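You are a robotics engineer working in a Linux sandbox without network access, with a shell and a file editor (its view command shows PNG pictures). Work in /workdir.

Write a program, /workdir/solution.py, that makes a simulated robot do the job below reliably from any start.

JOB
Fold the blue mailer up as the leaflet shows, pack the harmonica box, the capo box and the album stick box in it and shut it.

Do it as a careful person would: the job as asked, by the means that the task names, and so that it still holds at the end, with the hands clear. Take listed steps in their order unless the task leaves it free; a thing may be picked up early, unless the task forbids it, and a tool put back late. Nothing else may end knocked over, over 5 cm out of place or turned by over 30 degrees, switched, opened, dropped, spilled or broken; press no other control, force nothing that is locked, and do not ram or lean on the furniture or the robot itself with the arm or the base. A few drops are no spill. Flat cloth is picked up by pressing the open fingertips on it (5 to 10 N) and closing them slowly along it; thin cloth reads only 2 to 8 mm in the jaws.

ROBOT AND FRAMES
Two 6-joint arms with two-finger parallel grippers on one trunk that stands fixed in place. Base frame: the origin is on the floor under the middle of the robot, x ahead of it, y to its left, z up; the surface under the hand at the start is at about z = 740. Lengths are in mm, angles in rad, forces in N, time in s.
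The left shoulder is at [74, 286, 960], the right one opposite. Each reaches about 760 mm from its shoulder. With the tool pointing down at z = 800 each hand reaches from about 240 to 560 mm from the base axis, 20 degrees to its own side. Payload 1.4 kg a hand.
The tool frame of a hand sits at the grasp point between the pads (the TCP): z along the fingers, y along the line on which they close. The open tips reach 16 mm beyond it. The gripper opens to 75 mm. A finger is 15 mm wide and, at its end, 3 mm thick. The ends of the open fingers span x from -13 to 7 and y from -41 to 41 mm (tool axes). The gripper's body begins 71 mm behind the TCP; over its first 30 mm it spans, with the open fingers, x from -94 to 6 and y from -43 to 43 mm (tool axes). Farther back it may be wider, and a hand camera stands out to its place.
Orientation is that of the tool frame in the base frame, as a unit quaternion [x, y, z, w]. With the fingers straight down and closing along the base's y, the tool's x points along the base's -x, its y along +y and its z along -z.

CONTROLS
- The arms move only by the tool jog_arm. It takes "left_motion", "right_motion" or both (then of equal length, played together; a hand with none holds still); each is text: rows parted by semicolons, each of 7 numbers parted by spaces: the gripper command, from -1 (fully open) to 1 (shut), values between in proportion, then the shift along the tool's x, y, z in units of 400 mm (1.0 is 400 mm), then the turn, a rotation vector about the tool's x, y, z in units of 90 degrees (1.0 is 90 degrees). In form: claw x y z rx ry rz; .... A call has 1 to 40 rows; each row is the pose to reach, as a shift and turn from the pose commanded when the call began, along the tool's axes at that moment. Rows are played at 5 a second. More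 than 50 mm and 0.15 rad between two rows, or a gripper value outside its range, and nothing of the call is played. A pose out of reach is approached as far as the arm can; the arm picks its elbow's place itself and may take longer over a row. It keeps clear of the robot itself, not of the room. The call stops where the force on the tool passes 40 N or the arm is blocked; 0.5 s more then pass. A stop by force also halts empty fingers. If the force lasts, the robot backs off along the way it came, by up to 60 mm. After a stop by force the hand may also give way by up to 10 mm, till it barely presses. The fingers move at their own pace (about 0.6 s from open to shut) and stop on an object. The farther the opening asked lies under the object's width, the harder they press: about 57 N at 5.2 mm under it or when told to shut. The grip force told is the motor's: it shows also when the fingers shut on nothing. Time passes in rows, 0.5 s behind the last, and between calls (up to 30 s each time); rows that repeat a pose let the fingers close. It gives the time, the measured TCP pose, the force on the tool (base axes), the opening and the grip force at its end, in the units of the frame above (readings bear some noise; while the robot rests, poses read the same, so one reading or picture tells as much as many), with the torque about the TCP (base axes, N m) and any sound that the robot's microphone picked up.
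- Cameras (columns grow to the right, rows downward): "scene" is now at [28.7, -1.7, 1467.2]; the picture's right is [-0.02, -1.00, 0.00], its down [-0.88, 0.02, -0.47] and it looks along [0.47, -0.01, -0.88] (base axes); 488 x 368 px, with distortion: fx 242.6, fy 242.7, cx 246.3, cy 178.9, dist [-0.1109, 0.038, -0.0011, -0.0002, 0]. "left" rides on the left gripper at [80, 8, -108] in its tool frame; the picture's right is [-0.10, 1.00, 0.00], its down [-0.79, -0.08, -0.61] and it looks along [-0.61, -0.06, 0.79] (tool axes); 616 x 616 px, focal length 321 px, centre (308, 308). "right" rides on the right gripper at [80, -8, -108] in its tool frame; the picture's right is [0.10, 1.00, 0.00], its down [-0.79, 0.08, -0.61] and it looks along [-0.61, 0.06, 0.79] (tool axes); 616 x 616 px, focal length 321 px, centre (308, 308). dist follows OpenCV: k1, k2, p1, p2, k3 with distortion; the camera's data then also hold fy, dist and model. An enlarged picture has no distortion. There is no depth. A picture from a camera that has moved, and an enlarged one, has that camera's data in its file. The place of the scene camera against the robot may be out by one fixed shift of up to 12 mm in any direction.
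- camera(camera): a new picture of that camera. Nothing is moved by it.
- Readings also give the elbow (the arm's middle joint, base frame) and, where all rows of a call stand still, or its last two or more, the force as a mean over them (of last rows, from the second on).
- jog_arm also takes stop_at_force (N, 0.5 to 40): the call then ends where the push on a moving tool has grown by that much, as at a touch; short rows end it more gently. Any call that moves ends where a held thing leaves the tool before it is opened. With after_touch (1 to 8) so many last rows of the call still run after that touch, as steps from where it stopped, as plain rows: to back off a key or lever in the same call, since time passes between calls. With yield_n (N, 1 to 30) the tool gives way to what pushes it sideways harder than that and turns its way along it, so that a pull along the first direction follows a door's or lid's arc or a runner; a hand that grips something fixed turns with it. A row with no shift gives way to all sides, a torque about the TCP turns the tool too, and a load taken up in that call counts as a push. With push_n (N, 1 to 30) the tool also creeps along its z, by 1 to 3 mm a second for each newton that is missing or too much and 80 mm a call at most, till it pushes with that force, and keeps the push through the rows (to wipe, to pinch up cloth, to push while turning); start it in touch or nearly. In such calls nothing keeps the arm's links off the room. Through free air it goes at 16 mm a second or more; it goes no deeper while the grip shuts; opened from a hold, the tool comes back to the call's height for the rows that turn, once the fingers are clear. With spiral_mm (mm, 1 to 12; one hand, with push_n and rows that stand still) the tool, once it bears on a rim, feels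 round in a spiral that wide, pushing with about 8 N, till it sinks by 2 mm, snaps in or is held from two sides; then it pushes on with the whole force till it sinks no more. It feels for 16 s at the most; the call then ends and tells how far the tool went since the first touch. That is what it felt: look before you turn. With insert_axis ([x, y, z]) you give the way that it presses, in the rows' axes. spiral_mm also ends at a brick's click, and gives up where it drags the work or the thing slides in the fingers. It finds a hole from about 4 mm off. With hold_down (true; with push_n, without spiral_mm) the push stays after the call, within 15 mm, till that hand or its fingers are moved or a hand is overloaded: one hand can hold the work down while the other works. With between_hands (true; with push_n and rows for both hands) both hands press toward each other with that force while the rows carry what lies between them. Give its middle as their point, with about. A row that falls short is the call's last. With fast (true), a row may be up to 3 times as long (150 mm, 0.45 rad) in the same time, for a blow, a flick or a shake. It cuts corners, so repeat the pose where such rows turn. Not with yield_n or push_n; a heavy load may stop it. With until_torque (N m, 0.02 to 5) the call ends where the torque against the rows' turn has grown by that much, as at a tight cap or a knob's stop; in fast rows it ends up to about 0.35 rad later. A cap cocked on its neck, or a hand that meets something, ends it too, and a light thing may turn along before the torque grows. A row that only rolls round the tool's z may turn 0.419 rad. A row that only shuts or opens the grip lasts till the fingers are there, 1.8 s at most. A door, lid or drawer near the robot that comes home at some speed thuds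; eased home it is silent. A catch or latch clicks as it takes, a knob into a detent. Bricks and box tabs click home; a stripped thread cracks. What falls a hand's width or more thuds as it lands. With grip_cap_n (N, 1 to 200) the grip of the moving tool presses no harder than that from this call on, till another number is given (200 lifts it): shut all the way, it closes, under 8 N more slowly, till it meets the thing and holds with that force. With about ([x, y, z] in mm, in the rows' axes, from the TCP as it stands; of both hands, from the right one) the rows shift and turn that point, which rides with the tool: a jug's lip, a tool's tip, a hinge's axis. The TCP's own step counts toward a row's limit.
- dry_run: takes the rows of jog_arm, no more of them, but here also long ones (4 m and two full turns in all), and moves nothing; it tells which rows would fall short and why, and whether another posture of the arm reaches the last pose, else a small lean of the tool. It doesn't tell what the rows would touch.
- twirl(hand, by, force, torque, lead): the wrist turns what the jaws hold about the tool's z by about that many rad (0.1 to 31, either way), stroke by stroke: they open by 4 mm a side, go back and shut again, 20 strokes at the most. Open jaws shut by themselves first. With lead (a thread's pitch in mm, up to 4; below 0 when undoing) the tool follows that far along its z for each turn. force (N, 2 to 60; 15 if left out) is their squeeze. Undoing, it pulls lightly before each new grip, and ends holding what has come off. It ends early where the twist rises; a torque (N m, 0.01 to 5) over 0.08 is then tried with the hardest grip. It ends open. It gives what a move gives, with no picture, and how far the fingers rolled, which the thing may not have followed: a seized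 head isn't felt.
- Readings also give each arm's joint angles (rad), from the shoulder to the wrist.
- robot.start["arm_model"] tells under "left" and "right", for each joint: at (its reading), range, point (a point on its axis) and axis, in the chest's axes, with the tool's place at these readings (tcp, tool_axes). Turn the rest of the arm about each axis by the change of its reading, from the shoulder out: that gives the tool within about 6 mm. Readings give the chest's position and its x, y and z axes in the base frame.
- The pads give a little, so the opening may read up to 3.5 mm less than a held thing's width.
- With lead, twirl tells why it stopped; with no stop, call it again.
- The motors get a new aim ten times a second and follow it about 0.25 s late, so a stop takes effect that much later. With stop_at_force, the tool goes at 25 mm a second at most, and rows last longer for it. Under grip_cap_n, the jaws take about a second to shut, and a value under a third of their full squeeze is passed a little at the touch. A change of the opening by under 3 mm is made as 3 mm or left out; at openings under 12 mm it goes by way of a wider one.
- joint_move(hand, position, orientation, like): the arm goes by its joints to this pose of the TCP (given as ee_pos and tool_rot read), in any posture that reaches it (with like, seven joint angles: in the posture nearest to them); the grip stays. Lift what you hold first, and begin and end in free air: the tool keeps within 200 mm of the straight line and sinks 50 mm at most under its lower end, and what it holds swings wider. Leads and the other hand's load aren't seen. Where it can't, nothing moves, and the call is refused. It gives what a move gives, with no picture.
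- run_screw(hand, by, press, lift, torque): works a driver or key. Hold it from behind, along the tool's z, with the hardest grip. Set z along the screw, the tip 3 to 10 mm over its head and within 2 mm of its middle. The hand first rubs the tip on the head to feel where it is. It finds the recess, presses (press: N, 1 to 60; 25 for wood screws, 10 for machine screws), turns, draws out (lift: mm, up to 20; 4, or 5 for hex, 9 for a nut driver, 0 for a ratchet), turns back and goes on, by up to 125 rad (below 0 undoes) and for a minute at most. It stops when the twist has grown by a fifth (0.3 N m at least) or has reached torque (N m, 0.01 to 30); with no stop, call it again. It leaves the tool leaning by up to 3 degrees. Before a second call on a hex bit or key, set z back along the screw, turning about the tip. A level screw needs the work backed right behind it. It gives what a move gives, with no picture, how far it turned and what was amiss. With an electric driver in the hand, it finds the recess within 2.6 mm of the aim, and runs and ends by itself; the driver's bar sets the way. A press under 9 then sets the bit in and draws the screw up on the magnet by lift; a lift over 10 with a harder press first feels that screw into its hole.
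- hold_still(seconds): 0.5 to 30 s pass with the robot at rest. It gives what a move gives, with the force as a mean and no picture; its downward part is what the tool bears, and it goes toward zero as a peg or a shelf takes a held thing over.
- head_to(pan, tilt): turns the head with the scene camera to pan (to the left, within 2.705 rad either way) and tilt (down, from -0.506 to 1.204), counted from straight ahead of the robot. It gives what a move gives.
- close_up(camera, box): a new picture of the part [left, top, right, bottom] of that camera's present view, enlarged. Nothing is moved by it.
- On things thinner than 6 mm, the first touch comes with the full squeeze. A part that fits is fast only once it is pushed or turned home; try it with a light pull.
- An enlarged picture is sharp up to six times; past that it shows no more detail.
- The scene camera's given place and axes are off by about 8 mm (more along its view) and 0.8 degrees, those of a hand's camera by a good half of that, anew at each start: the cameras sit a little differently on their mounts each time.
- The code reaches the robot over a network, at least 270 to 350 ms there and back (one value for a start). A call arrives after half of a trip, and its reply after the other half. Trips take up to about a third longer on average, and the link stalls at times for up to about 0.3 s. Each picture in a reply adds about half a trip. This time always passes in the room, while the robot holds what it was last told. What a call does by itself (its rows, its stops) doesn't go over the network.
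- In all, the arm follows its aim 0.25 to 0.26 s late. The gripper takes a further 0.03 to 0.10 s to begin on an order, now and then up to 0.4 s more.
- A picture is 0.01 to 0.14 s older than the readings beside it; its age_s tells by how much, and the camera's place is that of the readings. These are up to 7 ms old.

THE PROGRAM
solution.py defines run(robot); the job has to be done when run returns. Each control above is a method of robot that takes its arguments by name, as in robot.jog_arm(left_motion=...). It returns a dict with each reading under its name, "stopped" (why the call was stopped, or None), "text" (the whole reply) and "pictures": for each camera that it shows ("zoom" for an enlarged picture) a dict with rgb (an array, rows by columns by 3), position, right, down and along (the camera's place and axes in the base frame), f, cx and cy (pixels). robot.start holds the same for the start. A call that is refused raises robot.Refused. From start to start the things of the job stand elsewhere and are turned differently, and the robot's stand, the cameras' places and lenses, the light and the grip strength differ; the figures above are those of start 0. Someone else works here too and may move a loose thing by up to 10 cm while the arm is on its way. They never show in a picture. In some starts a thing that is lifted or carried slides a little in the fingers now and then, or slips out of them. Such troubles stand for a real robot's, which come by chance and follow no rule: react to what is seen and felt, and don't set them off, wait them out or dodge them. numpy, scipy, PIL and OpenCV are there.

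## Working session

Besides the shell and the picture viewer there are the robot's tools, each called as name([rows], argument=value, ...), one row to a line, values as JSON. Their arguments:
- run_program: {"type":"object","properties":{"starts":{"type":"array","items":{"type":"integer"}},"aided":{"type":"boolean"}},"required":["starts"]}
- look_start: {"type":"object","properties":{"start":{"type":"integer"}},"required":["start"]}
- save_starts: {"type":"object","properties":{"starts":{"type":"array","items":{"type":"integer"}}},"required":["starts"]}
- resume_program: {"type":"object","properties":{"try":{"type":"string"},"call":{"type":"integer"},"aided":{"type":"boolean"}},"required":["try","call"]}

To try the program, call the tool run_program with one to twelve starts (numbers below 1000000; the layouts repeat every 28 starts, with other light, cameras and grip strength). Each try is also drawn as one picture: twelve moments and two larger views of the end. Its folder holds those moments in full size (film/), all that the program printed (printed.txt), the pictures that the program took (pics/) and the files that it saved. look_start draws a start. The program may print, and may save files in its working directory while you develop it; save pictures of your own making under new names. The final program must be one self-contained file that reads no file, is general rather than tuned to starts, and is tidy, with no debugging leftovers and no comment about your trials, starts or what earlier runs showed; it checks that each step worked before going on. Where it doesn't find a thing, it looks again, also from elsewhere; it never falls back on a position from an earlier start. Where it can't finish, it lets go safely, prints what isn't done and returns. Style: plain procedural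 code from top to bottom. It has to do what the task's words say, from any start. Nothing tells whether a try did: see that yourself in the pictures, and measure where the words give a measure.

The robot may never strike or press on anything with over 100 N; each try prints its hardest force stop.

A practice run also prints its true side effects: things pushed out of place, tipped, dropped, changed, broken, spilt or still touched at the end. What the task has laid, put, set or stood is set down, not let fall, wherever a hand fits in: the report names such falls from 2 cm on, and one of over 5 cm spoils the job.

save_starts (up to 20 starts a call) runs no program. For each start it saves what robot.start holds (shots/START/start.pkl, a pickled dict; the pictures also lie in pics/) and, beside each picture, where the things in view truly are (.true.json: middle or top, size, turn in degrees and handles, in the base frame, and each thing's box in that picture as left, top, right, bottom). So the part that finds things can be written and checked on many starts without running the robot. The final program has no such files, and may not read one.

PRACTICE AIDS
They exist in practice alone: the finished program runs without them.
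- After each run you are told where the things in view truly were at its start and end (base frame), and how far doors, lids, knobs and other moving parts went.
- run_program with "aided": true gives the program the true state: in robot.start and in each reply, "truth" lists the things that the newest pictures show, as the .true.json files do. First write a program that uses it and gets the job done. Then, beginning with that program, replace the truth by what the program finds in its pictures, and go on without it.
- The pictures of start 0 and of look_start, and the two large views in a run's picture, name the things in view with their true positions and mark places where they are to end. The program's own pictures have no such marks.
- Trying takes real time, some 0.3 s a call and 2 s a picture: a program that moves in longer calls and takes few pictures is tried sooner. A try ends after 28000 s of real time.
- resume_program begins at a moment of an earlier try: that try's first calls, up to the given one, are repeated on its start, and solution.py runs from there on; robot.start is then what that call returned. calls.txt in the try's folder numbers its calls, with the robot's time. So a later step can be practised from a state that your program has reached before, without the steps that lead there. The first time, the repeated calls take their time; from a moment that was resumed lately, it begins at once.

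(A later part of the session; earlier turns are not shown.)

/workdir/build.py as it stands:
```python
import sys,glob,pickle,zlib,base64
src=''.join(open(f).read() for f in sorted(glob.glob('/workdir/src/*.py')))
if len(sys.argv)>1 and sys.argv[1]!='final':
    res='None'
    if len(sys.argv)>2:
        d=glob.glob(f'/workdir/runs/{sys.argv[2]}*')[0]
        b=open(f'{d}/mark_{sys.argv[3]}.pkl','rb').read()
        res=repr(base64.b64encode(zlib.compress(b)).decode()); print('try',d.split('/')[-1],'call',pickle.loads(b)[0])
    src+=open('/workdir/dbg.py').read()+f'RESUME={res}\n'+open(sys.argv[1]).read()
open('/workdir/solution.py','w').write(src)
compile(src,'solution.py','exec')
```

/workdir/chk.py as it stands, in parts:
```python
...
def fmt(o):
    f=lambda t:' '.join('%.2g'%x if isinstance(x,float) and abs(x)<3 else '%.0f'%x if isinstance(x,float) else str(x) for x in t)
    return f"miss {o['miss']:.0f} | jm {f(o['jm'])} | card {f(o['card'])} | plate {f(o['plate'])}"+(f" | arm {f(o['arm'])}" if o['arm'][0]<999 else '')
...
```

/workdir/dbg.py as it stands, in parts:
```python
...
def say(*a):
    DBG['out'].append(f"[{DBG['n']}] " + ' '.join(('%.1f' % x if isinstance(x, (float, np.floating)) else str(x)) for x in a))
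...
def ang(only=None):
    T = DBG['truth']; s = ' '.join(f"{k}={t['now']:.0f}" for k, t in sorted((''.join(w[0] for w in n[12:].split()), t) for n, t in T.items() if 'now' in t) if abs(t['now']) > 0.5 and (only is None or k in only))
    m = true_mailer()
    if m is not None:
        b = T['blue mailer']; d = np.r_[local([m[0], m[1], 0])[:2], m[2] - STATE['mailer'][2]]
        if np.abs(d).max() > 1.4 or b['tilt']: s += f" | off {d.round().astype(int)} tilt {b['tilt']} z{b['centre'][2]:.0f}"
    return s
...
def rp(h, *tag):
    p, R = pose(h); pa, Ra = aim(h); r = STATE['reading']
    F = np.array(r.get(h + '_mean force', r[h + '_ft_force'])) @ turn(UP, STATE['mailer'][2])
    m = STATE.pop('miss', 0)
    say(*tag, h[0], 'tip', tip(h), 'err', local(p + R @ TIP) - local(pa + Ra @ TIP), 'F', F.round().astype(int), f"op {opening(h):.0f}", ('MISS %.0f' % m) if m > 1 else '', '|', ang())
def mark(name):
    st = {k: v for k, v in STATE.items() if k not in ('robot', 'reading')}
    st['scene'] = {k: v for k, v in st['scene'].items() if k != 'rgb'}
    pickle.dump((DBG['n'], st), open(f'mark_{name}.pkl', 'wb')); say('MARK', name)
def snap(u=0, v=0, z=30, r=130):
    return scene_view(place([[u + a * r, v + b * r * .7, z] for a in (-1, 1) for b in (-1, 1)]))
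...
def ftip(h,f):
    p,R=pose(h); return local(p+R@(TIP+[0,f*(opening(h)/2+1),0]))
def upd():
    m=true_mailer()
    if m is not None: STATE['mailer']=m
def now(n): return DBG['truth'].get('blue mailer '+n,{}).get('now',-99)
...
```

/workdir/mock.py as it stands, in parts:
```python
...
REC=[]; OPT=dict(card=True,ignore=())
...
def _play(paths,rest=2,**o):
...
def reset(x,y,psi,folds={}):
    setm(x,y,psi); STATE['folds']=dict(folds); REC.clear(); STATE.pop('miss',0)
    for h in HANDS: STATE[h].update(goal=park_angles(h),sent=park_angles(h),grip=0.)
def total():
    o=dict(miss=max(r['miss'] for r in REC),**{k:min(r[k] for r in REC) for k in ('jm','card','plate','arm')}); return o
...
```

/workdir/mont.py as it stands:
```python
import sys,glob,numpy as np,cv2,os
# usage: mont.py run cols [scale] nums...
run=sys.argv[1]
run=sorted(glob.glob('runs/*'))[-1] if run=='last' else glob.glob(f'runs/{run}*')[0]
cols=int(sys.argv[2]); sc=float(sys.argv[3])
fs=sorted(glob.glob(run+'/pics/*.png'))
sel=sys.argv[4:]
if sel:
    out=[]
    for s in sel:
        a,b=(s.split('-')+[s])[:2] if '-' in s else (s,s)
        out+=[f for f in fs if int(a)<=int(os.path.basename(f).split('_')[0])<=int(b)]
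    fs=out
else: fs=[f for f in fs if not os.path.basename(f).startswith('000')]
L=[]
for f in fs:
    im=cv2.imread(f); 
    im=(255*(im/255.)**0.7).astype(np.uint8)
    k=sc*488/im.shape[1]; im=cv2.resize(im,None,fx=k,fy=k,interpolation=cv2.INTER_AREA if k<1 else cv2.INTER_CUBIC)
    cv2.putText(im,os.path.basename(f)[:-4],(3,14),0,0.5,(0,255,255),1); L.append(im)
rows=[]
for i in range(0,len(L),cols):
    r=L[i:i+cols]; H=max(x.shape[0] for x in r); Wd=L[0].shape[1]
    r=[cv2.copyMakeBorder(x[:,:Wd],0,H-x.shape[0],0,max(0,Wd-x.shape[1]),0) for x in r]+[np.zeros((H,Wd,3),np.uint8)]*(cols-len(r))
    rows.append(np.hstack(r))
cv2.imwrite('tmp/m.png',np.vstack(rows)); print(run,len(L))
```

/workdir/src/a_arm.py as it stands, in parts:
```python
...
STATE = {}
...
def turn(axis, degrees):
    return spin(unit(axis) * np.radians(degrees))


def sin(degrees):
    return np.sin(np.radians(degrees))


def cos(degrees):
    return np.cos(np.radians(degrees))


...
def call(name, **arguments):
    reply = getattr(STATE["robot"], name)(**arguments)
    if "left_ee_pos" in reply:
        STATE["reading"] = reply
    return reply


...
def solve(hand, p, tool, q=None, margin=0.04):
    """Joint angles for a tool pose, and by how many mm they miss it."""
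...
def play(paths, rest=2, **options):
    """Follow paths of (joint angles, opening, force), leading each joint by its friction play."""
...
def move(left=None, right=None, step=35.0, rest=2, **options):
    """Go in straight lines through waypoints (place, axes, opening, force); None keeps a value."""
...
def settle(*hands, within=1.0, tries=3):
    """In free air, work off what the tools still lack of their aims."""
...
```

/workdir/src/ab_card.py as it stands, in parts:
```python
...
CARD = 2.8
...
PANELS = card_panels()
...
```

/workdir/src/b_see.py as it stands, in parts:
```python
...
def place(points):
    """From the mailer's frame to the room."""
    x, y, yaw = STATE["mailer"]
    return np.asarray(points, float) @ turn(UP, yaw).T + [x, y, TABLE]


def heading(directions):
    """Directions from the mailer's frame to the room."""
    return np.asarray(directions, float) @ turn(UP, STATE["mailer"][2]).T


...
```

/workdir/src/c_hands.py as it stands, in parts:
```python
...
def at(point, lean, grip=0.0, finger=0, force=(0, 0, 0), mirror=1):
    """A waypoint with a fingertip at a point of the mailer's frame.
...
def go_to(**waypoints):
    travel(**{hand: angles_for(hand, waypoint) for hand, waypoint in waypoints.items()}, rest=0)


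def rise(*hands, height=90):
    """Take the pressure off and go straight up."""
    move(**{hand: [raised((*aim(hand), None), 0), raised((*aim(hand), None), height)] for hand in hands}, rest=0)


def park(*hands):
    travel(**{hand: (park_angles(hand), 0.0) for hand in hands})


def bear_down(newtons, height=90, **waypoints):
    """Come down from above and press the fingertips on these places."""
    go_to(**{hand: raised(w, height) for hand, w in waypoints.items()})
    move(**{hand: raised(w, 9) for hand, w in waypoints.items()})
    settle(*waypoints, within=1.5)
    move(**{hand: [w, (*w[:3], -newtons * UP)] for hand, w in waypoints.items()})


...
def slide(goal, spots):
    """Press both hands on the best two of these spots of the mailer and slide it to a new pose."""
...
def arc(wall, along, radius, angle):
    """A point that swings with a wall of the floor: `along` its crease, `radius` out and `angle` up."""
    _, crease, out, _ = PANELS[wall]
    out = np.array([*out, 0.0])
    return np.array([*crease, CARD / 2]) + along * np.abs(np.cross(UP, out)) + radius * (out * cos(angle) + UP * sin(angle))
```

```bash
cd /workdir; cat $(ls -d runs/* | tail -1)/out.txt; python3 mont.py last 3 1
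```

```text
[48] before rise l tip [-124.7   94.2    2.2] err [ 0.3 -0.8 -0.6] F [4 1 9] op 0  |  | off [26 -6  0] tilt 0 z742
[48] before rise r tip [ 138.7 -104.1    1.1] err [13.7 -9.1 -1.7] F [ 6 -3 12] op 0  |  | off [26 -6  0] tilt 0 z742
[50] [386.8 189.7 -72. ]
[61] front l tip [ 56.4 -92.4 100. ] err [6.4 4.2 0.3] F [0 0 0] op 75  | fw=14
[74] ri l tip [226.5   5.4 107.1] err [6.9 5.4 5.5] F [0 0 1] op 75  | fw=14 riw=16 rwt=-2 | off [-2  1  0] tilt 0 z742
[87] li l tip [-220.3    7.4  102.5] err [-0.7  7.4  0.9] F [-1  0 -1] op 74  | fw=14 liw=16 lwt=-2
[100] lw l tip [-127.7  204.   105.5] err [-2.7  6.   4.8] F [ 0  0 -1] op 75  | liw=16 llw=16 lwt=-2 | off [-2  1  0] tilt 0 z742
[100] MARK flipped
[106] hold r tip [35.6 -0.  -1.5] err [ 0.6 -0.  -4.3] F [ 2 -4 13] op 0  | fw=14 llw=16 riw=16 rwt=-2
[111] under l tip [-133.3  201.     4.5] err [-8.3  2.   1.5] F [-4  2  1] op 0  | fw=14 llw=22 riw=16 rwt=-2
[112] 12 l tip [-108.8  193.5   23.7] err [-3.8 -2.4 -6.8] F [-2  2 -2] op 0  | bw=2 fw=14 llw=49 riw=16 rwt=-2
[113] 30 l tip [-104.1  182.    59.9] err [ -9.1   1.7 -11.5] F [-2  3 -3] op 0  | bw=14 fw=14 l=5 llw=52 riw=16 rwt=-2 | off [ 2  3 -2] tilt 0 z741
[114] 55 l tip [-87.7 141.6 112.4] err [-2.7  2.3 -3.6] F [-1  2 -1] op 0  | fw=14 llw=33 riw=16 rwt=-2 | off [ 2  3 -2] tilt 0 z741
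[116] 75 l tip [-80.9  85.4 112.6] err [-0.9 -4.7 -4.7] F [ 0  1 -1] op 0  | fw=14 llw=33 lwt=-2 riw=16 rwt=-2 | off [ 2  3 -2] tilt 0 z741
[117] 95 l tip [-79.   43.2  97.1] err [ 1.  -7.1 -4. ] F [ 0  2 -1] op 0  | fw=14 liw=16 lwt=-2 rwt=-2 | off [ 2  3 -2] tilt 0 z741
[118] 115 l tip [-78.6  13.3  75.4] err [ 1.4 -8.5 -5.8] F [ 0  1 -1] op 0  | fw=14 liw=16 lwt=-2 rwt=-2 | off [ 2  3 -2] tilt 0 z741
[119] r tip [36.3  1.5 -1.2] err [ 1.3  1.5 -4. ] F [ 2 -3 13] op 0  | fw=14 liw=16 lwt=-2 rwt=-2 | off [ 2  3 -2] tilt 0 z741
[120] away l tip [-200.9  105.5  100.6] err [-0.9  0.  -0.5] F [ 1 -2  0] op 0  | fw=14 liw=16 llw=33 lwt=-2 rwt=-2 | off [ 2  3 -2] tilt 0 z741
[122] fw=14 liw=16 llw=33 lwt=-2 | off [ 2  3 -2] tilt 0 z741
[123] MARK back
runs/023_start0 3
```

View /workdir/tmp/m.png

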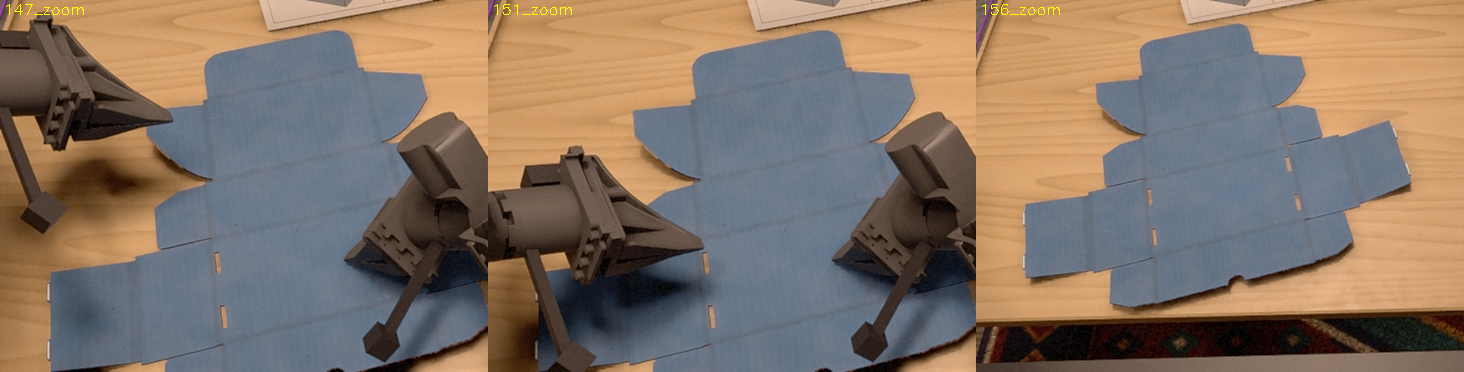

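```bash
cd /workdir; cat >> src/c_hands.py <<'EOF'


def swung(waypoint, wall, angle):
    """A waypoint carried round a wall's crease as if the hand were fixed to the wall."""
    _, crease, out, _ = PANELS[wall]
    pivot, step = place([*crease, CARD / 2]), turn(heading([out[1], -out[0], 0]), angle)
    return pivot + step @ (waypoint[0] - pivot), step @ waypoint[1], waypoint[2], step @ waypoint[3]
EOF
cat > t.py <<'EOF'
from mock import *
def test(tilt,pitch,g):
    o=(-90,tilt,pitch)
    go_to(left=at((-200,199,70),o,g,1))
    bear_down(15,right=at((35,0,CARD),(225,-48,0)))
    move(left=[at((-175,199,3),o,g,1),at((-122,199,3),o,g,1)],step=12)
    w=at((-120,199,5),o,g,1)
    move(left=[swung(w,'back',a) for a in (10,20,30,40,55)])
OPT['ignore']=('left wing','lid')
for x,y,psi in [(385,190,18),(400,230,25),(330,230,10)]:
  for tilt,pitch,g in [(60,15,40),(60,25,40),(65,20,50),(55,15,40),(55,25,40)]:
    reset(x,y,psi,{'front':14,'left inner':16,'right inner':16,'left wing':16})
    try: test(tilt,pitch,g); print(x,y,psi,tilt,pitch,g,fmt(total()))
    except Trouble as e: print(x,y,psi,tilt,pitch,g,e)
EOF
python3 t.py
```

```text
385 190 18 60 15 40 miss 0 | jm 0.21 4 | card 11 fing table | plate 75 cam | arm 196 tip body
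385 190 18 60 25 40 miss 13 | jm 0.04 4 | card 10 fing table | plate 75 j5 | arm 196 tip body
385 190 18 65 20 50 miss 7 | jm 0.04 4 | card 9 fing table | plate 75 cam | arm 191 tip body
385 190 18 55 15 40 miss 0 | jm 0.27 4 | card 12 body front | plate 75 cam | arm 194 tip body
385 190 18 55 25 40 miss 11 | jm 0.04 4 | card 11 fing table | plate 68 j5 | arm 192 cam tip
400 230 25 60 15 40 miss 0 | jm 0.21 4 | card 11 fing table | plate 72 j5 | arm 196 tip body
400 230 25 60 25 40 miss 13 | jm 0.04 4 | card 10 fing table | plate 63 j5 | arm 196 tip body
400 230 25 65 20 50 miss 7 | jm 0.04 4 | card 9 fing table | plate 70 j5 | arm 191 tip body
400 230 25 55 15 40 miss 0 | jm 0.27 4 | card 12 body front | plate 71 j5 | arm 194 tip body
400 230 25 55 25 40 miss 11 | jm 0.04 4 | card 11 fing table | plate 57 j5 | arm 192 cam tip
330 230 10 60 15 40 miss 0 | jm 0.04 4 | card 11 fing table | plate 9 cam | arm 147 upper cam
330 230 10 60 25 40 miss 10 | jm 0.04 4 | card 10 fing table | plate 9 cam | arm 148 upper cam
330 230 10 65 20 50 miss 6 | jm 0.04 5 | card 9 fing table | plate 9 cam | arm 148 upper cam
330 230 10 55 15 40 miss 0 | jm 0.14 4 | card 12 body front | plate 9 cam | arm 147 upper cam
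330 230 10 55 25 40 miss 8 | jm 0.04 4 | card 11 fing table | plate 9 cam | arm 148 upper cam
```

```bash
cd /workdir; cat > e.py <<'EOF'
def experiment():
    o=(-90,60,12); g=40
    go_to(left=at((-200,199,70),o,g,1))
    bear_down(15,right=at((35,0,CARD),(225,-48,0))); rp('right','hold')
    move(left=at((-180,199,7),o,g,1)); settle('left')
    move(left=[at((-175,199,2),o,g,1),at((-120,199,2),o,g,1)],step=12); rp('left','under',ftip('left',1))
    for a in (10,20,35,50,58):
        w=at((-118+min(a,20)*0.4,199,2),o,g,1,force=(0.5,0,min(a,30)/25))
        move(left=swung(w,'back',a),step=12); rp('left',a,ftip('left',1))
        if a in (20,58): snap(-40,110,80,170)
    w=at((-112,199,2),o,g,1)
    move(left=[swung(w,'back',a) for a in (40,25,12)]+[swung(at((-190,199,2),o,g,1),'back',12)]); rp('left','out')
    mark('bent')
    o=(-90,55,15)
    B=lambda u,r,a,F: at(arc('back',u,r,a),o,force=F*np.array([0,-sin(a),cos(a)]))
    move(left=[B(-180,140,4,0),B(-75,140,4,0)],step=15); rp('left','under')
    for u,r,a,F in ((-75,140,30,.5),(-75,135,55,1),(-75,120,75,1.2),(-75,100,95,1.5),(-75,88,115,1.6)):
        move(left=B(u,r,a,F),step=12); rp('left',a)
        if a in (55,115): snap(-40,70,100,190)
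    rp('right')
    move(left=[B(-85,88,100,0),B(-85,100,70,0),B(-200,110,65,0)],step=15); rp('left','away')
    rise('right',height=60); park('left','right'); say(ang()); snap(0,30,60,260)
    mark('back')
EOF
python3 build.py e.py 023 flipped
```

```text
try 023_start0 call 100
```

resume_program(try="023_start0", call=100, aided=true)

```text
start 0: the program ran to its end; ended at 312 s after 31 calls; force stops 0; side effects: none; picture: runs/024_start0/film.png
truly, at the start (base frame, mm): blue mailer middle [405.0, 129.0, 741.0], turned -77.0 degrees; harmonica box middle [435.0, -346.0, 756.0], turned 162.0 degrees; blue mailer inside top [409.0, 130.0, 743.0], turned -77.0 degrees; capo box middle [457.0, -277.0, 756.0], turned 162.0 degrees; album stick box middle [479.0, -209.0, 756.0], turned 162.0 degrees; blue mailer front wall middle [312.0, 107.0, 741.0], turned to 0.0 degrees (shut 90.0, open 0.0); blue mailer right front ear middle [342.0, -15.0, 741.0], turned to -0.0 degrees (shut 90.0, open 0.0); order board middle [457.0, -277.0, 744.0], turned 162.0 degrees; blue mailer right inner wall middle [455.0, -84.0, 741.0], turned to 0.0 degrees (shut 90.0, open 0.0); blue mailer right wall top middle [446.0, -46.0, 741.0], turned to 0.0 degrees (shut 90.0, open 0.0); blue mailer left front ear middle [284.0, 231.0, 741.0], turned to -0.0 degrees (shut 90.0, open 0.0); blue mailer right outer wall middle [437.0, -7.0, 741.0], turned to -0.0 degrees (shut 90.0, open 0.0); blue mailer left outer wall middle [373.0, 265.0, 741.0], turned to -0.0 degrees (shut 90.0, open 0.0); blue mailer back wall middle [498.0, 151.0, 741.0], turned to -0.0 degrees (shut 90.0, open 0.0); blue mailer right back ear middle [525.0, 28.0, 741.0], turned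 to 0.0 degrees (shut 90.0, open 0.0); blue mailer left wall top middle [364.0, 304.0, 741.0], turned to 0.0 degrees (shut 90.0, open 0.0)
truly, at the end (base frame, mm): blue mailer middle [403.0, 194.0, 742.0], turned -76.0 degrees; harmonica box middle [435.0, -346.0, 756.0], turned 162.0 degrees; blue mailer inside top [407.0, 195.0, 743.0], turned -76.0 degrees; capo box middle [457.0, -277.0, 756.0], turned 162.0 degrees; album stick box middle [479.0, -209.0, 756.0], turned 162.0 degrees; blue mailer left inner wall middle [350.0, 406.0, 751.0], turned to 16.5 degrees (shut 90.0, open 0.0); blue mailer left wall top middle [359.0, 369.0, 742.0], turned to -1.4 degrees (shut 90.0, open 0.0); blue mailer left lid wing middle [508.0, 340.0, 847.0], turned to 27.5 degrees (shut 90.0, open 0.0); blue mailer left outer wall middle [369.0, 330.0, 742.0], turned to 0.1 degrees (shut 90.0, open 0.0); blue mailer left front ear middle [282.0, 294.0, 750.0], turned to 0.0 degrees (shut 90.0, open 0.0); blue mailer left back ear middle [452.0, 337.0, 768.0], turned to 0.2 degrees (shut 90.0, open 0.0); purple mini plug middle [542.0, 607.0, 754.0], turned 90.0 degrees; order board middle [457.0, -277.0, 744.0], turned 162.0 degrees; red mini plug middle [542.0, 639.0, 754.0], turned 90.0 degrees; green mini plug middle [542.0, 671.0, 754.0], turned 90.0 degrees; blue mailer front wall middle [311.0, 172.0, 751.0], turned to 14.4 degrees (shut 90.0, open 0.0)
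truly, parts that move: blue mailer front wall turns from 90 (shut) to 0 (open) degrees: 0 at the start, -0.1 to 44.7 on the way, 14.4 at the end; blue mailer right front ear turns from 90 (shut) to 0 (open) degrees: -0 at the start, -0 to -0 on the way, 0 at the end; blue mailer right inner wall turns from 90 (shut) to 0 (open) degrees: 0 at the start, 0 to 49.8 on the way, 16.1 at the end; blue mailer right wall top turns from 90 (shut) to 0 (open) degrees: 0 at the start, -4.6 to 0.3 on the way, -1.4 at the end; blue mailer left front ear turns from 90 (shut) to 0 (open) degrees: -0 at the start, -0 to -0 on the way, 0 at the end; blue mailer right outer wall turns from 90 (shut) to 0 (open) degrees: -0 at the start, -1.2 to 0.1 on the way, 0.1 at the end; blue mailer left outer wall turns from 90 (shut) to 0 (open) degrees: -0 at the start, -0 to 0.2 on the way, 0.1 at the end; blue mailer back wall turns from 90 (shut) to 0 (open) degrees: -0 at the start, -0.1 to 103.8 on the way, 47.7 at the end
```

```bash
cd /workdir; cat $(ls -d runs/* | tail -1)/out.txt; python3 mont.py last 3 1
```

```text
[106] hold r tip [36.3 -0.3 -1.7] err [ 1.3 -0.3 -4.5] F [ 3 -4 13] op 0  | fw=14 llw=16 riw=16 rwt=-2
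[111] under [-125.9  199.7    4.4] l tip [-115.6  200.    22.7] err [-6.1  1.   2.5] F [-3  3  1] op 40  | fw=14 llw=16 riw=16 rwt=-2
[112] 10 [-114.4  192.3   18.6] l tip [-103.9  189.7   36.5] err [-0.4 -3.9 -7.7] F [-1  2 -1] op 40  | bw=2 fw=14 llw=30 riw=16 rwt=-2
[113] 20 [-111.4  186.4   39.2] l tip [-100.5  180.9   56.3] err [ -1.   -3.2 -10.6] F [-2  2 -2] op 40  | bw=8 fw=14 l=4 llw=35 riw=16 rwt=-2
[115] 35 [-112.4  170.4   69.7] l tip [-101.4  160.8   85. ] err [ -1.9  -2.1 -12.1] F [-1  2 -3] op 40  | bw=20 fw=14 l=8 llw=42 riw=16 rwt=-2
[116] 50 [-112.7  146.8   97.8] l tip [-101.6  133.6  110.1] err [ -2.1  -1.  -10.7] F [-1  2 -4] op 40  | bw=36 fw=14 l=7 llw=44 rwt=-2
[117] 58 [-113.1  131.2  110.3] l tip [-102.1  116.3  120.6] err [-2.6 -1.  -9.5] F [-1  2 -2] op 40  | bw=45 fw=14 l=7 llw=45 rwt=-2
[119] out l tip [-182.9  192.1   49. ] err [-3.4  0.1  0.1] F [ 1 -2  1] op 40  | bw=16 fw=14 llw=20 riw=16 rwt=-2
[119] MARK bent
[120] under l tip [-81.3 197.5   5.7] err [-6.3 -1.1 -5.5] F [-3  3 -1] op 0  | bw=14 fw=14 l=-1 llw=43 riw=16 rwt=-1 | off [ 1  4 -3] tilt 0 z741
[121] 30 l tip [-79.9 180.5  63.1] err [-4.9  0.3 -8.3] F [-1  3 -2] op 0  | bw=31 fw=14 l=1 llw=56 riw=16 rwt=-1 | off [ 1  5 -3] tilt 0 z741
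[122] 55 l tip [-82.8 139.5 103.1] err [-7.8  3.1 -8.9] F [-3  3 -3] op 0  | bw=56 fw=14 l=4 llw=51 rwt=-1 | off [ 1  5 -3] tilt 0 z741
[124] 75 l tip [-83.4  97.5 115.5] err [-8.4  7.5 -1.8] F [-3  4  0] op 0  | bw=78 fw=14 l=5 llw=38 rwt=-1 | off [ 1  5 -3] tilt 0 z741
[125] 95 l tip [-80.2  57.5 103.9] err [-5.2  7.3  2.8] F [-2  4  1] op 0  | bw=99 fw=14 l=5 llw=28 rlw=-3 rwt=-1 | off [ 1  5 -3] tilt 0 z741
[126] 115 l tip [-80.7  46.2 100.4] err [-5.7 24.3 19.2] F [-4  5  6] op 0  | bw=104 fw=14 l=7 llw=28 lwt=-1 rbe=-7 rwt=-1 | off [ 2  5 -2] tilt 0 z741
[127] r tip [36.8  2.9 -1.7] err [ 1.8  2.9 -4.5] F [ 2 -4 12] op 0  | bw=104 fw=14 l=7 llw=28 lwt=-1 rbe=-7 rwt=-1 | off [ 2  5 -2] tilt 0 z741
[128] away l tip [-201.1  105.6  101.7] err [-1.1  0.2  0.7] F [ 1 -2  0] op 0  | bw=48 fw=14 liw=16 llw=28 lwt=-1 rbe=-1 rwt=-1 | off [ 2  5 -2] tilt 0 z741
[130] fw=14 liw=16 llw=28 lwt=-1 | off [ 2  5 -2] tilt 0 z742
[131] MARK back
runs/024_start0 5
```

View /workdir/tmp/m.png

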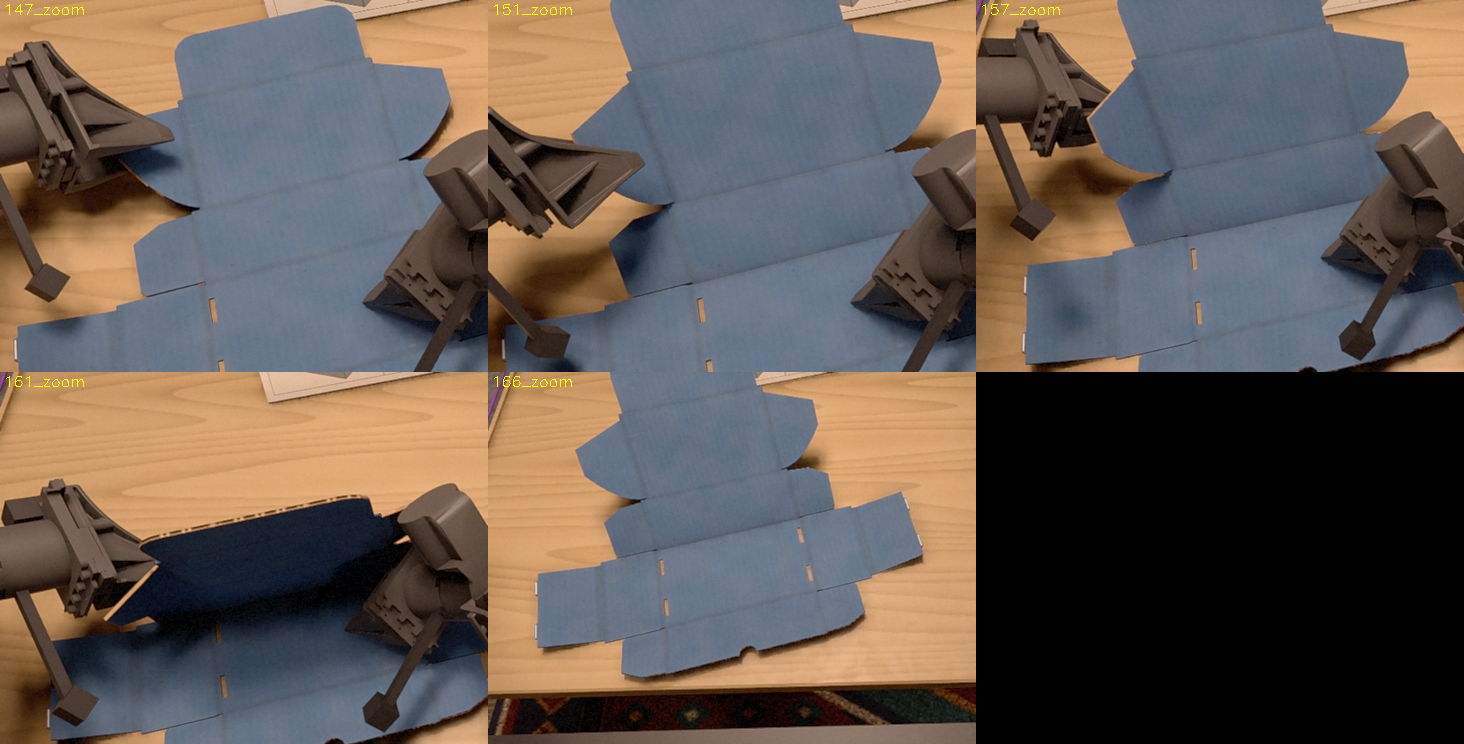

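```bash
cd /workdir
cat > t.py <<'EOF'
from mock import *
def test(o,g,u):
    bear_down(15,left=at((-40,25,CARD),(180,0,10)))
    go_to(right=at((u,-150,70),o,g,1))
    move(right=[at((u,-145,3),o,g,1),at((u,-124,3),o,g,1)],step=12)
    for a in (15,30,60,90,120,150):
        move(right=at(arc('front',u,60,a),o,g,1))
OPT['ignore']=('front',)
for x,y,psi in [(394,190,16)]:
  for o in [(0,30,10),(0,30,20),(0,40,20),(-20,30,20),(-20,40,20),(0,40,30)]:
   for g in (0,45):
    reset(x,y,psi,{'front':14,'left inner':16,'right inner':16,'left wing':28,'back':48})
    try: test(o,g,65); print(x,y,psi,o,g,fmt(total()))
    except Trouble as e: print(x,y,psi,o,g,e)
EOF
python3 t.py
```

```text
394 190 16 (0, 30, 10) 0 miss 0 | jm 0.28 4 | card 20 fing table | plate 0 body | arm 1.6 body fing
394 190 16 (0, 30, 10) 45 miss 0 | jm 0.28 4 | card 20 fing table | plate 2.3 body | arm -15 mot body
394 190 16 (0, 30, 20) 0 miss 0 | jm 0.29 4 | card 19 fing table | plate 0 body | arm 2.2 body fing
394 190 16 (0, 30, 20) 45 miss 0 | jm 0.29 4 | card 19 fing table | plate 3 body | arm -0.69 mot body
394 190 16 (0, 40, 20) 0 miss 0 | jm 0.29 4 | card 16 fing table | plate -14 mot | arm 6 body body
394 190 16 (0, 40, 20) 45 miss 0 | jm 0.29 4 | card 16 fing table | plate 0 body | arm 1.7 body fing
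394 190 16 (-20, 30, 20) 0 miss 0 | jm 0.29 4 | card 19 fing table | plate 0 body | arm -4 mot body
394 190 16 (-20, 30, 20) 45 miss 0 | jm 0.29 4 | card 19 fing table | plate 19 body | arm -5 mot body
394 190 16 (-20, 40, 20) 0 miss 0 | jm 0.29 4 | card 16 fing table | plate -20 mot | arm 0.54 body fing
394 190 16 (-20, 40, 20) 45 miss 0 | jm 0.29 4 | card 16 fing table | plate 0.12 body | arm -1.5 mot body
394 190 16 (0, 40, 30) 0 miss 0 | jm 0.29 4 | card 14 fing table | plate -8 mot | arm 14 body fing
394 190 16 (0, 40, 30) 45 miss 0 | jm 0.29 4 | card 14 fing table | plate 0 body | arm 3 body fing
```

```bash
cd /workdir; cat > t.py <<'EOF'
from mock import *
def test(o,u):
    bear_down(15,left=at((-40,25,CARD),(-90,20,10)))
    go_to(right=at((185,-122,60),o))
    move(right=[at((180,-122,3),o),at((u,-122,3),o)],step=12)
    STATE['folds']['right front ear']=30
    for a in (15,30,60,90,120,150):
        STATE['folds']['front']=a+4
        w=at(arc('front',u,62,a),o); q,m=solve('right',*w[:2],STATE['right']['goal']); STATE['miss']=m; play({'right':[(q,0,w[3])]})
OPT['ignore']=('right front ear',)
for x,y,psi in [(394,190,16)]:
  for o in [(-90,-55,15),(-90,-55,35),(90,55,0),(90,55,-15),(60,55,0),(90,45,-15),(-60,-50,20)]:
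    reset(x,y,psi,{'front':14,'left inner':16,'right inner':16,'left wing':28,'back':48})
    try: test(o,78); print(x,y,psi,o,fmt(total()),[ '%.0f'%r['card'][0] for r in REC[-6:]])
    except Trouble as e: print(x,y,psi,o,e)
EOF
python3 t.py
```

```text
Traceback (most recent call last):
  File "/workdir/t.py", line 14, in <module>
    try: test(o,78); print(x,y,psi,o,fmt(total()),[ '%.0f'%r['card'][0] for r in REC[-6:]])
         ~~~~^^^^^^
  File "/workdir/t.py", line 9, in test
    w=at(arc('front',u,62,a),o); q,m=solve('right',*w[:2],STATE['right']['goal']); STATE['miss']=m; play({'right':[(q,0,w[3])]})
                                                                                                    ~~~~^^^^^^^^^^^^^^^^^^^^^^^^
  File "<string>", line 222, in play
  File "<string>", line 181, in send
  File "<string>", line 66, in call
KeyError: 'robot'
```

```bash
cd /workdir; cat >> mock.py <<'EOF'
play=_play
def jump(h,w,**folds):
    STATE['folds'].update({k.replace('_',' '):v for k,v in folds.items()})
    q,m=solve(h,*w[:2],STATE[h]['goal']); STATE['miss']=m; _play({h:[(q,w[2],w[3])]})
EOF
python3 t.py
```

```text
394 190 16 (-90, -55, 15) miss 0 | jm 0.31 4 | card -1.4 tip front | plate 27 cam | arm 106 body tip ['-1', '-1', '-1', '-1', '-1', '-0']
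394 190 16 (-90, -55, 35) miss 0 | jm 0.28 4 | card -3 body table | plate 6 cam | arm 107 body tip ['-1', '-1', '-1', '-1', '-1', '1']
394 190 16 (90, 55, 0) a place is out of the right hand's reach
394 190 16 (90, 55, -15) a place is out of the right hand's reach
394 190 16 (60, 55, 0) miss 0 | jm 0.062 6 | card -1.4 tip front | plate -6 j4 | arm 106 body tip ['-1', '-1', '-1', '-1', '-1', '-1']
394 190 16 (90, 45, -15) a place is out of the right hand's reach
394 190 16 (-60, -50, 20) miss 0 | jm 0.3 4 | card -1.3 tip front | plate 84 cam | arm 104 body tip ['-1', '-1', '-1', '-1', '-1', '-0']
```

```bash
cd /workdir; cat > e.py <<'EOF'
def experiment():
    upd(); o=(-75,-52,20)
    bear_down(15,left=at((-40,25,CARD),(-90,20,10)))
    go_to(right=at((185,-122,60),o)); move(right=at((185,-122,8),o)); settle('right')
    move(right=[at((180,-122,2),o),at((78,-122,2),o,force=(-1,0,0))],step=15); rp('right','under')
    B=lambda a,F=0: at(arc('front',78,60,a),o,force=F*np.array([0,sin(a),cos(a)]))
    last=0
    for top,wait in ((50,0),(80,0),(110,0),(110,10),(135,0),(155,0)):
        move(right=[B(a,2) for a in np.arange(last+10,top+1,10)]+[B(top,2)],step=12); rp('right',top)
        if wait: call('hold_still',seconds=wait)
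        if top in(110,155): snap(20,-40,40,170)
        last=max(top*0.3-10,2)
        move(right=[B(a) for a in np.arange(top-15,last,-15)]+[B(last)],step=12); rp('right','rest')
    call('hold_still',seconds=20); say(ang())
EOF
python3 build.py e.py 024 back
```

```text
try 024_start0 call 131
```

resume_program(try="024_start0", call=131, aided=true)

```text
start 0: the program ran to its end; ended at 405 s after 26 calls; force stops 1, the hardest at 42 N; side effects: band mailer is still touched; picture: runs/025_start0/film.png
truly, at the start (base frame, mm): blue mailer middle [405.0, 129.0, 741.0], turned -77.0 degrees; harmonica box middle [435.0, -346.0, 756.0], turned 162.0 degrees; blue mailer inside top [409.0, 130.0, 743.0], turned -77.0 degrees; capo box middle [457.0, -277.0, 756.0], turned 162.0 degrees; album stick box middle [479.0, -209.0, 756.0], turned 162.0 degrees; blue mailer front wall middle [312.0, 107.0, 741.0], turned to 0.0 degrees (shut 90.0, open 0.0); blue mailer right front ear middle [342.0, -15.0, 741.0], turned to -0.0 degrees (shut 90.0, open 0.0); order board middle [457.0, -277.0, 744.0], turned 162.0 degrees; blue mailer right inner wall middle [455.0, -84.0, 741.0], turned to 0.0 degrees (shut 90.0, open 0.0); blue mailer right wall top middle [446.0, -46.0, 741.0], turned to 0.0 degrees (shut 90.0, open 0.0); blue mailer left front ear middle [284.0, 231.0, 741.0], turned to -0.0 degrees (shut 90.0, open 0.0); blue mailer right outer wall middle [437.0, -7.0, 741.0], turned to -0.0 degrees (shut 90.0, open 0.0); blue mailer left outer wall middle [373.0, 265.0, 741.0], turned to -0.0 degrees (shut 90.0, open 0.0); blue mailer back wall middle [498.0, 151.0, 741.0], turned to -0.0 degrees (shut 90.0, open 0.0); blue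 mailer right back ear middle [525.0, 28.0, 741.0], turned to 0.0 degrees (shut 90.0, open 0.0); blue mailer left wall top middle [364.0, 304.0, 741.0], turned to 0.0 degrees (shut 90.0, open 0.0)
truly, at the end (base frame, mm): blue mailer middle [417.0, 237.0, 741.0], turned -89.0 degrees; blue mailer inside top [421.0, 237.0, 743.0], turned -89.0 degrees; album stick box middle [479.0, -209.0, 756.0], turned 162.0 degrees; blue mailer right front ear middle [327.0, 110.0, 754.0], turned to 9.4 degrees (shut 90.0, open 0.0); blue mailer back wall middle [502.0, 239.0, 767.0], turned to 43.0 degrees (shut 90.0, open 0.0); blue mailer front wall middle [322.0, 236.0, 750.0], turned to 14.2 degrees (shut 90.0, open 0.0); blue mailer right wall top middle [420.0, 58.0, 742.0], turned to -1.1 degrees (shut 90.0, open 0.0); blue mailer right outer wall middle [419.0, 97.0, 742.0], turned to 0.1 degrees (shut 90.0, open 0.0); blue mailer right inner wall middle [420.0, 20.0, 751.0], turned to 16.6 degrees (shut 90.0, open 0.0); blue mailer left outer wall middle [414.0, 377.0, 742.0], turned to 0.1 degrees (shut 90.0, open 0.0); blue mailer left back ear middle [499.0, 365.0, 766.0], turned to 0.2 degrees (shut 90.0, open 0.0); blue mailer left front ear middle [321.0, 362.0, 750.0], turned to -0.0 degrees (shut 90.0, open 0.0); blue mailer left wall top middle [414.0, 417.0, 742.0], turned to -1.1 degrees (shut 90.0, open 0.0); blue mailer right back ear middle [504.0, 112.0, 765.0], turned to -1.3 degrees (shut 90.0, open 0.0); blue mailer lid middle [571.0, 240.0, 830.0], turned to -0.6 degrees (shut 90.0, open 0.0); blue mailer left lid wing middle [561.0, 356.0, 839.0], turned to 27.1 degrees (shut 90.0, open 0.0)
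truly, parts that move: blue mailer front wall turns from 90 (shut) to 0 (open) degrees: 0 at the start, 0 to 19.6 on the way, 14.2 at the end; blue mailer right front ear turns from 90 (shut) to 0 (open) degrees: -0 at the start, -0.9 to 24.4 on the way, 9.4 at the end; blue mailer right inner wall turns from 90 (shut) to 0 (open) degrees: 0 at the start, 0 to 16.6 on the way, 16.6 at the end; blue mailer right wall top turns from 90 (shut) to 0 (open) degrees: 0 at the start, -1.5 to 0 on the way, -1.1 at the end; blue mailer left front ear turns from 90 (shut) to 0 (open) degrees: -0 at the start, -0 to -0 on the way, -0 at the end; blue mailer right outer wall turns from 90 (shut) to 0 (open) degrees: -0 at the start, -0 to 0.1 on the way, 0.1 at the end; blue mailer left outer wall turns from 90 (shut) to 0 (open) degrees: -0 at the start, -0 to 0.1 on the way, 0.1 at the end; blue mailer back wall turns from 90 (shut) to 0 (open) degrees: -0 at the start, -0 to 103.8 on the way, 43 at the end
```

```bash
cd /workdir; cat $(ls -d runs/* | tail -1)/out.txt; python3 mont.py last 3 1
```

```text
[139]   >> stopped in row 10 (right hand): the force on the tool passed its limit at 42 N (the readings are from after the stop); the commanded pose is now the measured one
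[139]   >> STOP stopped in row 10 (right hand): the force on the tool passed its limit at 42 N (the readings are from after the stop); the commanded pose is now the measured one
[140] under r tip [ 131.4 -125.8   -0.6] err [0. 0. 0.] F [0 0 0] op 0  | bw=46 fw=17 lwt=-1 riw=16 rwt=-1 | off [-6  9 -4] tilt 0 z741
[141] 50 r tip [ 75.4 -87.1  61. ] err [-2.6 10.4 13.6] F [ 0 -1 -1] op 0  | bw=43 fw=20 lwt=-1 rbe=-1 rfe=24 riw=16 rwt=-1 | off [-35  29 -15] tilt 0 z741
[142] rest r tip [  78.2 -117.1    9.8] err [0.2 1.7 3.2] F [1 0 2] op 0  | bw=43 fw=8 lwt=-1 rbe=-1 rfe=-1 riw=16 rwt=-1 | off [-35  29 -15] tilt 0 z742
[143] 80 r tip [ 78.5 -57.1  65.8] err [ 0.5 12.4  5.3] F [ 0 -2  1] op 0  | bw=43 fw=14 lwt=-1 rbe=-1 rfe=10 riw=16 rwt=-1 | off [-35  29 -15] tilt 0 z741
[144] rest r tip [  80.  -119.    14.6] err [ 2.  -1.8 -1.3] F [0 0 1] op 0  | bw=43 fw=13 lwt=-1 rbe=-1 rfe=-1 riw=16 rwt=-1 | off [-35  29 -15] tilt 0 z741
[145] 110 r tip [ 80.6 -28.5  57.7] err [ 2.6 10.  -0.1] F [ 0 -3  1] op 0  | bw=43 fw=14 lwt=-1 rbe=-1 rfe=9 riw=16 rwt=-1 | off [-35  30 -15] tilt 0 z741
[147] rest r tip [  79.  -115.5   23. ] err [ 1.  -1.2 -1.8] F [0 0 0] op 0  | bw=43 fw=14 lwt=-1 rbe=-1 rfe=6 riw=16 rwt=-1 | off [-35  30 -15] tilt 0 z741
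[148] 110 r tip [ 79.7 -29.1  57. ] err [ 1.7  9.4 -0.7] F [ 1 -2  1] op 0  | bw=43 fw=14 lwt=-1 rbe=-1 rfe=9 riw=16 rwt=-1 | off [-35  30 -15] tilt 0 z741
[151] rest r tip [  79.4 -115.8   22.5] err [ 1.4 -1.6 -2.3] F [1 0 1] op 0  | bw=43 fw=14 lwt=-1 rbe=-1 rfe=6 riw=16 rwt=-1 | off [-35  30 -15] tilt 0 z741
[152] 135 r tip [ 81.  -10.7  38. ] err [ 3.   5.9 -5.9] F [ 0 -3  0] op 0  | bw=43 fw=14 lwt=-1 rbe=-1 rfe=9 riw=16 rwt=-1 | off [-35  30 -15] tilt 0 z741
[153] rest r tip [  80.7 -112.6   28.1] err [ 2.7 -1.9 -3.8] F [0 0 1] op 0  | bw=43 fw=14 lwt=-1 rbe=-1 rfe=9 riw=16 rwt=-1 | off [-35  30 -15] tilt 0 z741
[154] 155 r tip [81.1 -2.3 18.7] err [ 3.1  2.4 -8.1] F [ 0 -3  1] op 0  | bw=43 fw=14 lwt=-1 rbe=-1 rfe=9 riw=16 rwt=-1 | off [-35  30 -15] tilt 0 z741
[156] rest r tip [  79.9 -109.4   33.7] err [ 1.9 -2.2 -3.4] F [0 1 1] op 0  | bw=43 fw=14 lwt=-1 rbe=-1 rfe=9 riw=16 rwt=-1 | off [-35  30 -15] tilt 0 z741
[157] bw=43 fw=14 lwt=-1 rbe=-1 rfe=9 riw=17 rwt=-1 | off [-35  30 -15] tilt 0 z741
runs/025_start0 4
```

```bash
cd /workdir; cat > t.py <<'EOF'
from mock import *
def test(o,g,u):
    bear_down(15,left=at((-60,20,CARD),(-90,30,10)))
    go_to(right=at((u,-138,50),(o[0],10,o[2]),g,1))
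    move(right=[at((u,-140,5),o,g,1),at((u,-124,4),o,g,1)],step=12)
    for a in (15,30,60,90,120,150):
        jump('right',at(arc('front',u,60,a),o,g,1))
OPT['ignore']=('front',)
for x,y,psi in [(394,190,16)]:
  for o in [(0,30,10),(0,30,25),(0,35,25),(-20,30,20)]:
   for g in (0,45):
    reset(x,y,psi,{'front':14,'left inner':16,'right inner':16,'left wing':28,'back':48})
    try: test(o,g,80); print(x,y,psi,o,g,fmt(total()),[ '%.0f'%r['plate'][0] for r in REC[-8:]])
    except Trouble as e: print(x,y,psi,o,g,e)
EOF
python3 t.py
```

```text
394 190 16 (0, 30, 10) 0 miss 0 | jm 0.27 4 | card 0.52 body left wing | plate 1.4 body | arm 66 body body ['34', '1', '16', '21', '44', '74', '101', '121']
394 190 16 (0, 30, 10) 45 miss 0 | jm 0.27 4 | card 0.52 body left wing | plate 20 body | arm 66 body body ['56', '20', '34', '40', '65', '95', '121', '140']
394 190 16 (0, 30, 25) 0 miss 0 | jm 0.29 4 | card 0.52 body left wing | plate 4 body | arm 99 body body ['46', '4', '18', '24', '51', '81', '105', '123']
394 190 16 (0, 30, 25) 45 miss 0 | jm 0.29 4 | card 0.52 body left wing | plate 22 body | arm 99 body body ['66', '22', '36', '45', '73', '102', '127', '143']
394 190 16 (0, 35, 25) 0 miss 0 | jm 0.29 4 | card 0.52 body left wing | plate 0 body | arm 101 body body ['46', '0', '10', '15', '40', '70', '96', '115']
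394 190 16 (0, 35, 25) 45 miss 0 | jm 0.29 4 | card 0.52 body left wing | plate 13 body | arm 101 body body ['66', '13', '27', '34', '61', '91', '116', '133']
394 190 16 (-20, 30, 20) 0 miss 0 | jm 0.28 4 | card 0.52 body left wing | plate 16 mot | arm 71 body body ['52', '16', '31', '37', '62', '92', '118', '132']
394 190 16 (-20, 30, 20) 45 miss 0 | jm 0.28 4 | card 0.52 body left wing | plate 36 body | arm 71 body body ['74', '36', '51', '58', '84', '114', '139', '154']
```

```bash
cd /workdir; cat > e.py <<'EOF'
def experiment():
    upd(); o=(-15,30,20); g=45; u=75
    bear_down(15,left=at((-50,8,CARD),(-90,25,5)))
    go_to(right=at((u,-140,50),(o[0],10,o[2]),g,1)); move(right=at((u,-140,7),o,g,1)); settle('right')
    move(right=[at((u,-140,5),o,g,1),at((u,-122,5),o,g,1)],step=8); rp('right','under',ftip('right',1))
    B=lambda a,F=0: at(arc('front',u,60,a),o,g,1,force=F*np.array([0,sin(a),cos(a)]))
    last=0
    for top,wait in ((50,0),(80,0),(110,0),(110,10),(135,0),(155,0)):
        move(right=[B(a,2) for a in np.arange(last+10,top+1,10)]+[B(top,2)],step=12); rp('right',top,ftip('right',1))
        if wait: call('hold_still',seconds=wait)
        if top in(110,155): snap(20,-40,40,170)
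        last=max(top*0.4-15,5)
        move(right=[B(a) for a in np.arange(top-15,last,-15)]+[B(last)],step=12); rp('right','rest',ftip('right',1))
        if now('front wall')<16: return
    call('hold_still',seconds=20); say(ang())
EOF
python3 build.py e.py 024 back
```

```text
try 024_start0 call 131
```

resume_program(try="024_start0", call=131, aided=true)

```text
start 0: the program ran to its end; ended at 406 s after 27 calls; force stops 0; side effects: band mailer is still touched; picture: runs/026_start0/film.png
truly, at the start (base frame, mm): blue mailer middle [405.0, 129.0, 741.0], turned -77.0 degrees; harmonica box middle [435.0, -346.0, 756.0], turned 162.0 degrees; blue mailer inside top [409.0, 130.0, 743.0], turned -77.0 degrees; capo box middle [457.0, -277.0, 756.0], turned 162.0 degrees; album stick box middle [479.0, -209.0, 756.0], turned 162.0 degrees; blue mailer front wall middle [312.0, 107.0, 741.0], turned to 0.0 degrees (shut 90.0, open 0.0); blue mailer right front ear middle [342.0, -15.0, 741.0], turned to -0.0 degrees (shut 90.0, open 0.0); order board middle [457.0, -277.0, 744.0], turned 162.0 degrees; blue mailer right inner wall middle [455.0, -84.0, 741.0], turned to 0.0 degrees (shut 90.0, open 0.0); blue mailer right wall top middle [446.0, -46.0, 741.0], turned to 0.0 degrees (shut 90.0, open 0.0); blue mailer left front ear middle [284.0, 231.0, 741.0], turned to -0.0 degrees (shut 90.0, open 0.0); blue mailer right outer wall middle [437.0, -7.0, 741.0], turned to -0.0 degrees (shut 90.0, open 0.0); blue mailer left outer wall middle [373.0, 265.0, 741.0], turned to -0.0 degrees (shut 90.0, open 0.0); blue mailer back wall middle [498.0, 151.0, 741.0], turned to -0.0 degrees (shut 90.0, open 0.0); blue mailer right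 back ear middle [525.0, 28.0, 741.0], turned to 0.0 degrees (shut 90.0, open 0.0); blue mailer left wall top middle [364.0, 304.0, 741.0], turned to 0.0 degrees (shut 90.0, open 0.0)
truly, at the end (base frame, mm): blue mailer middle [414.0, 195.0, 741.0], turned -70.0 degrees; blue mailer inside top [418.0, 197.0, 743.0], turned -70.0 degrees; album stick box middle [479.0, -209.0, 756.0], turned 162.0 degrees; blue mailer right front ear middle [371.0, 46.0, 756.0], turned to 0.0 degrees (shut 90.0, open 0.0); blue mailer left outer wall middle [367.0, 327.0, 742.0], turned to 0.1 degrees (shut 90.0, open 0.0); blue mailer front wall middle [328.0, 164.0, 757.0], turned to 25.2 degrees (shut 90.0, open 0.0); blue mailer back wall middle [494.0, 224.0, 768.0], turned to 46.2 degrees (shut 90.0, open 0.0); blue mailer left back ear middle [450.0, 342.0, 767.0], turned to 0.2 degrees (shut 90.0, open 0.0); blue mailer left front ear middle [286.0, 284.0, 756.0], turned to 0.0 degrees (shut 90.0, open 0.0); blue mailer left wall top middle [354.0, 365.0, 742.0], turned to -1.3 degrees (shut 90.0, open 0.0); blue mailer right outer wall middle [461.0, 63.0, 742.0], turned to 0.1 degrees (shut 90.0, open 0.0); blue mailer left inner wall middle [341.0, 400.0, 751.0], turned to 16.6 degrees (shut 90.0, open 0.0); blue mailer right wall top middle [475.0, 26.0, 742.0], turned to -1.2 degrees (shut 90.0, open 0.0); blue mailer left lid wing middle [507.0, 352.0, 844.0], turned to 27.3 degrees (shut 90.0, open 0.0); blue mailer lid middle [555.0, 246.0, 836.0], turned to 0.3 degrees (shut 90.0, open 0.0); blue mailer right inner wall middle [488.0, -10.0, 751.0], turned to 16.3 degrees (shut 90.0, open 0.0)
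truly, parts that move: blue mailer front wall turns from 90 (shut) to 0 (open) degrees: 0 at the start, 0 to 53.6 on the way, 25.2 at the end; blue mailer right front ear turns from 90 (shut) to 0 (open) degrees: -0 at the start, -0 to -0 on the way, 0 at the end; blue mailer right inner wall turns from 90 (shut) to 0 (open) degrees: 0 at the start, 0 to 16.3 on the way, 16.3 at the end; blue mailer right wall top turns from 90 (shut) to 0 (open) degrees: 0 at the start, -1.4 to 0 on the way, -1.2 at the end; blue mailer left front ear turns from 90 (shut) to 0 (open) degrees: -0 at the start, -0 to -0 on the way, 0 at the end; blue mailer right outer wall turns from 90 (shut) to 0 (open) degrees: -0 at the start, -0 to 0.1 on the way, 0.1 at the end; blue mailer left outer wall turns from 90 (shut) to 0 (open) degrees: -0 at the start, -0 to 0.1 on the way, 0.1 at the end; blue mailer back wall turns from 90 (shut) to 0 (open) degrees: -0 at the start, -0 to 47.7 on the way, 46.2 at the end
```

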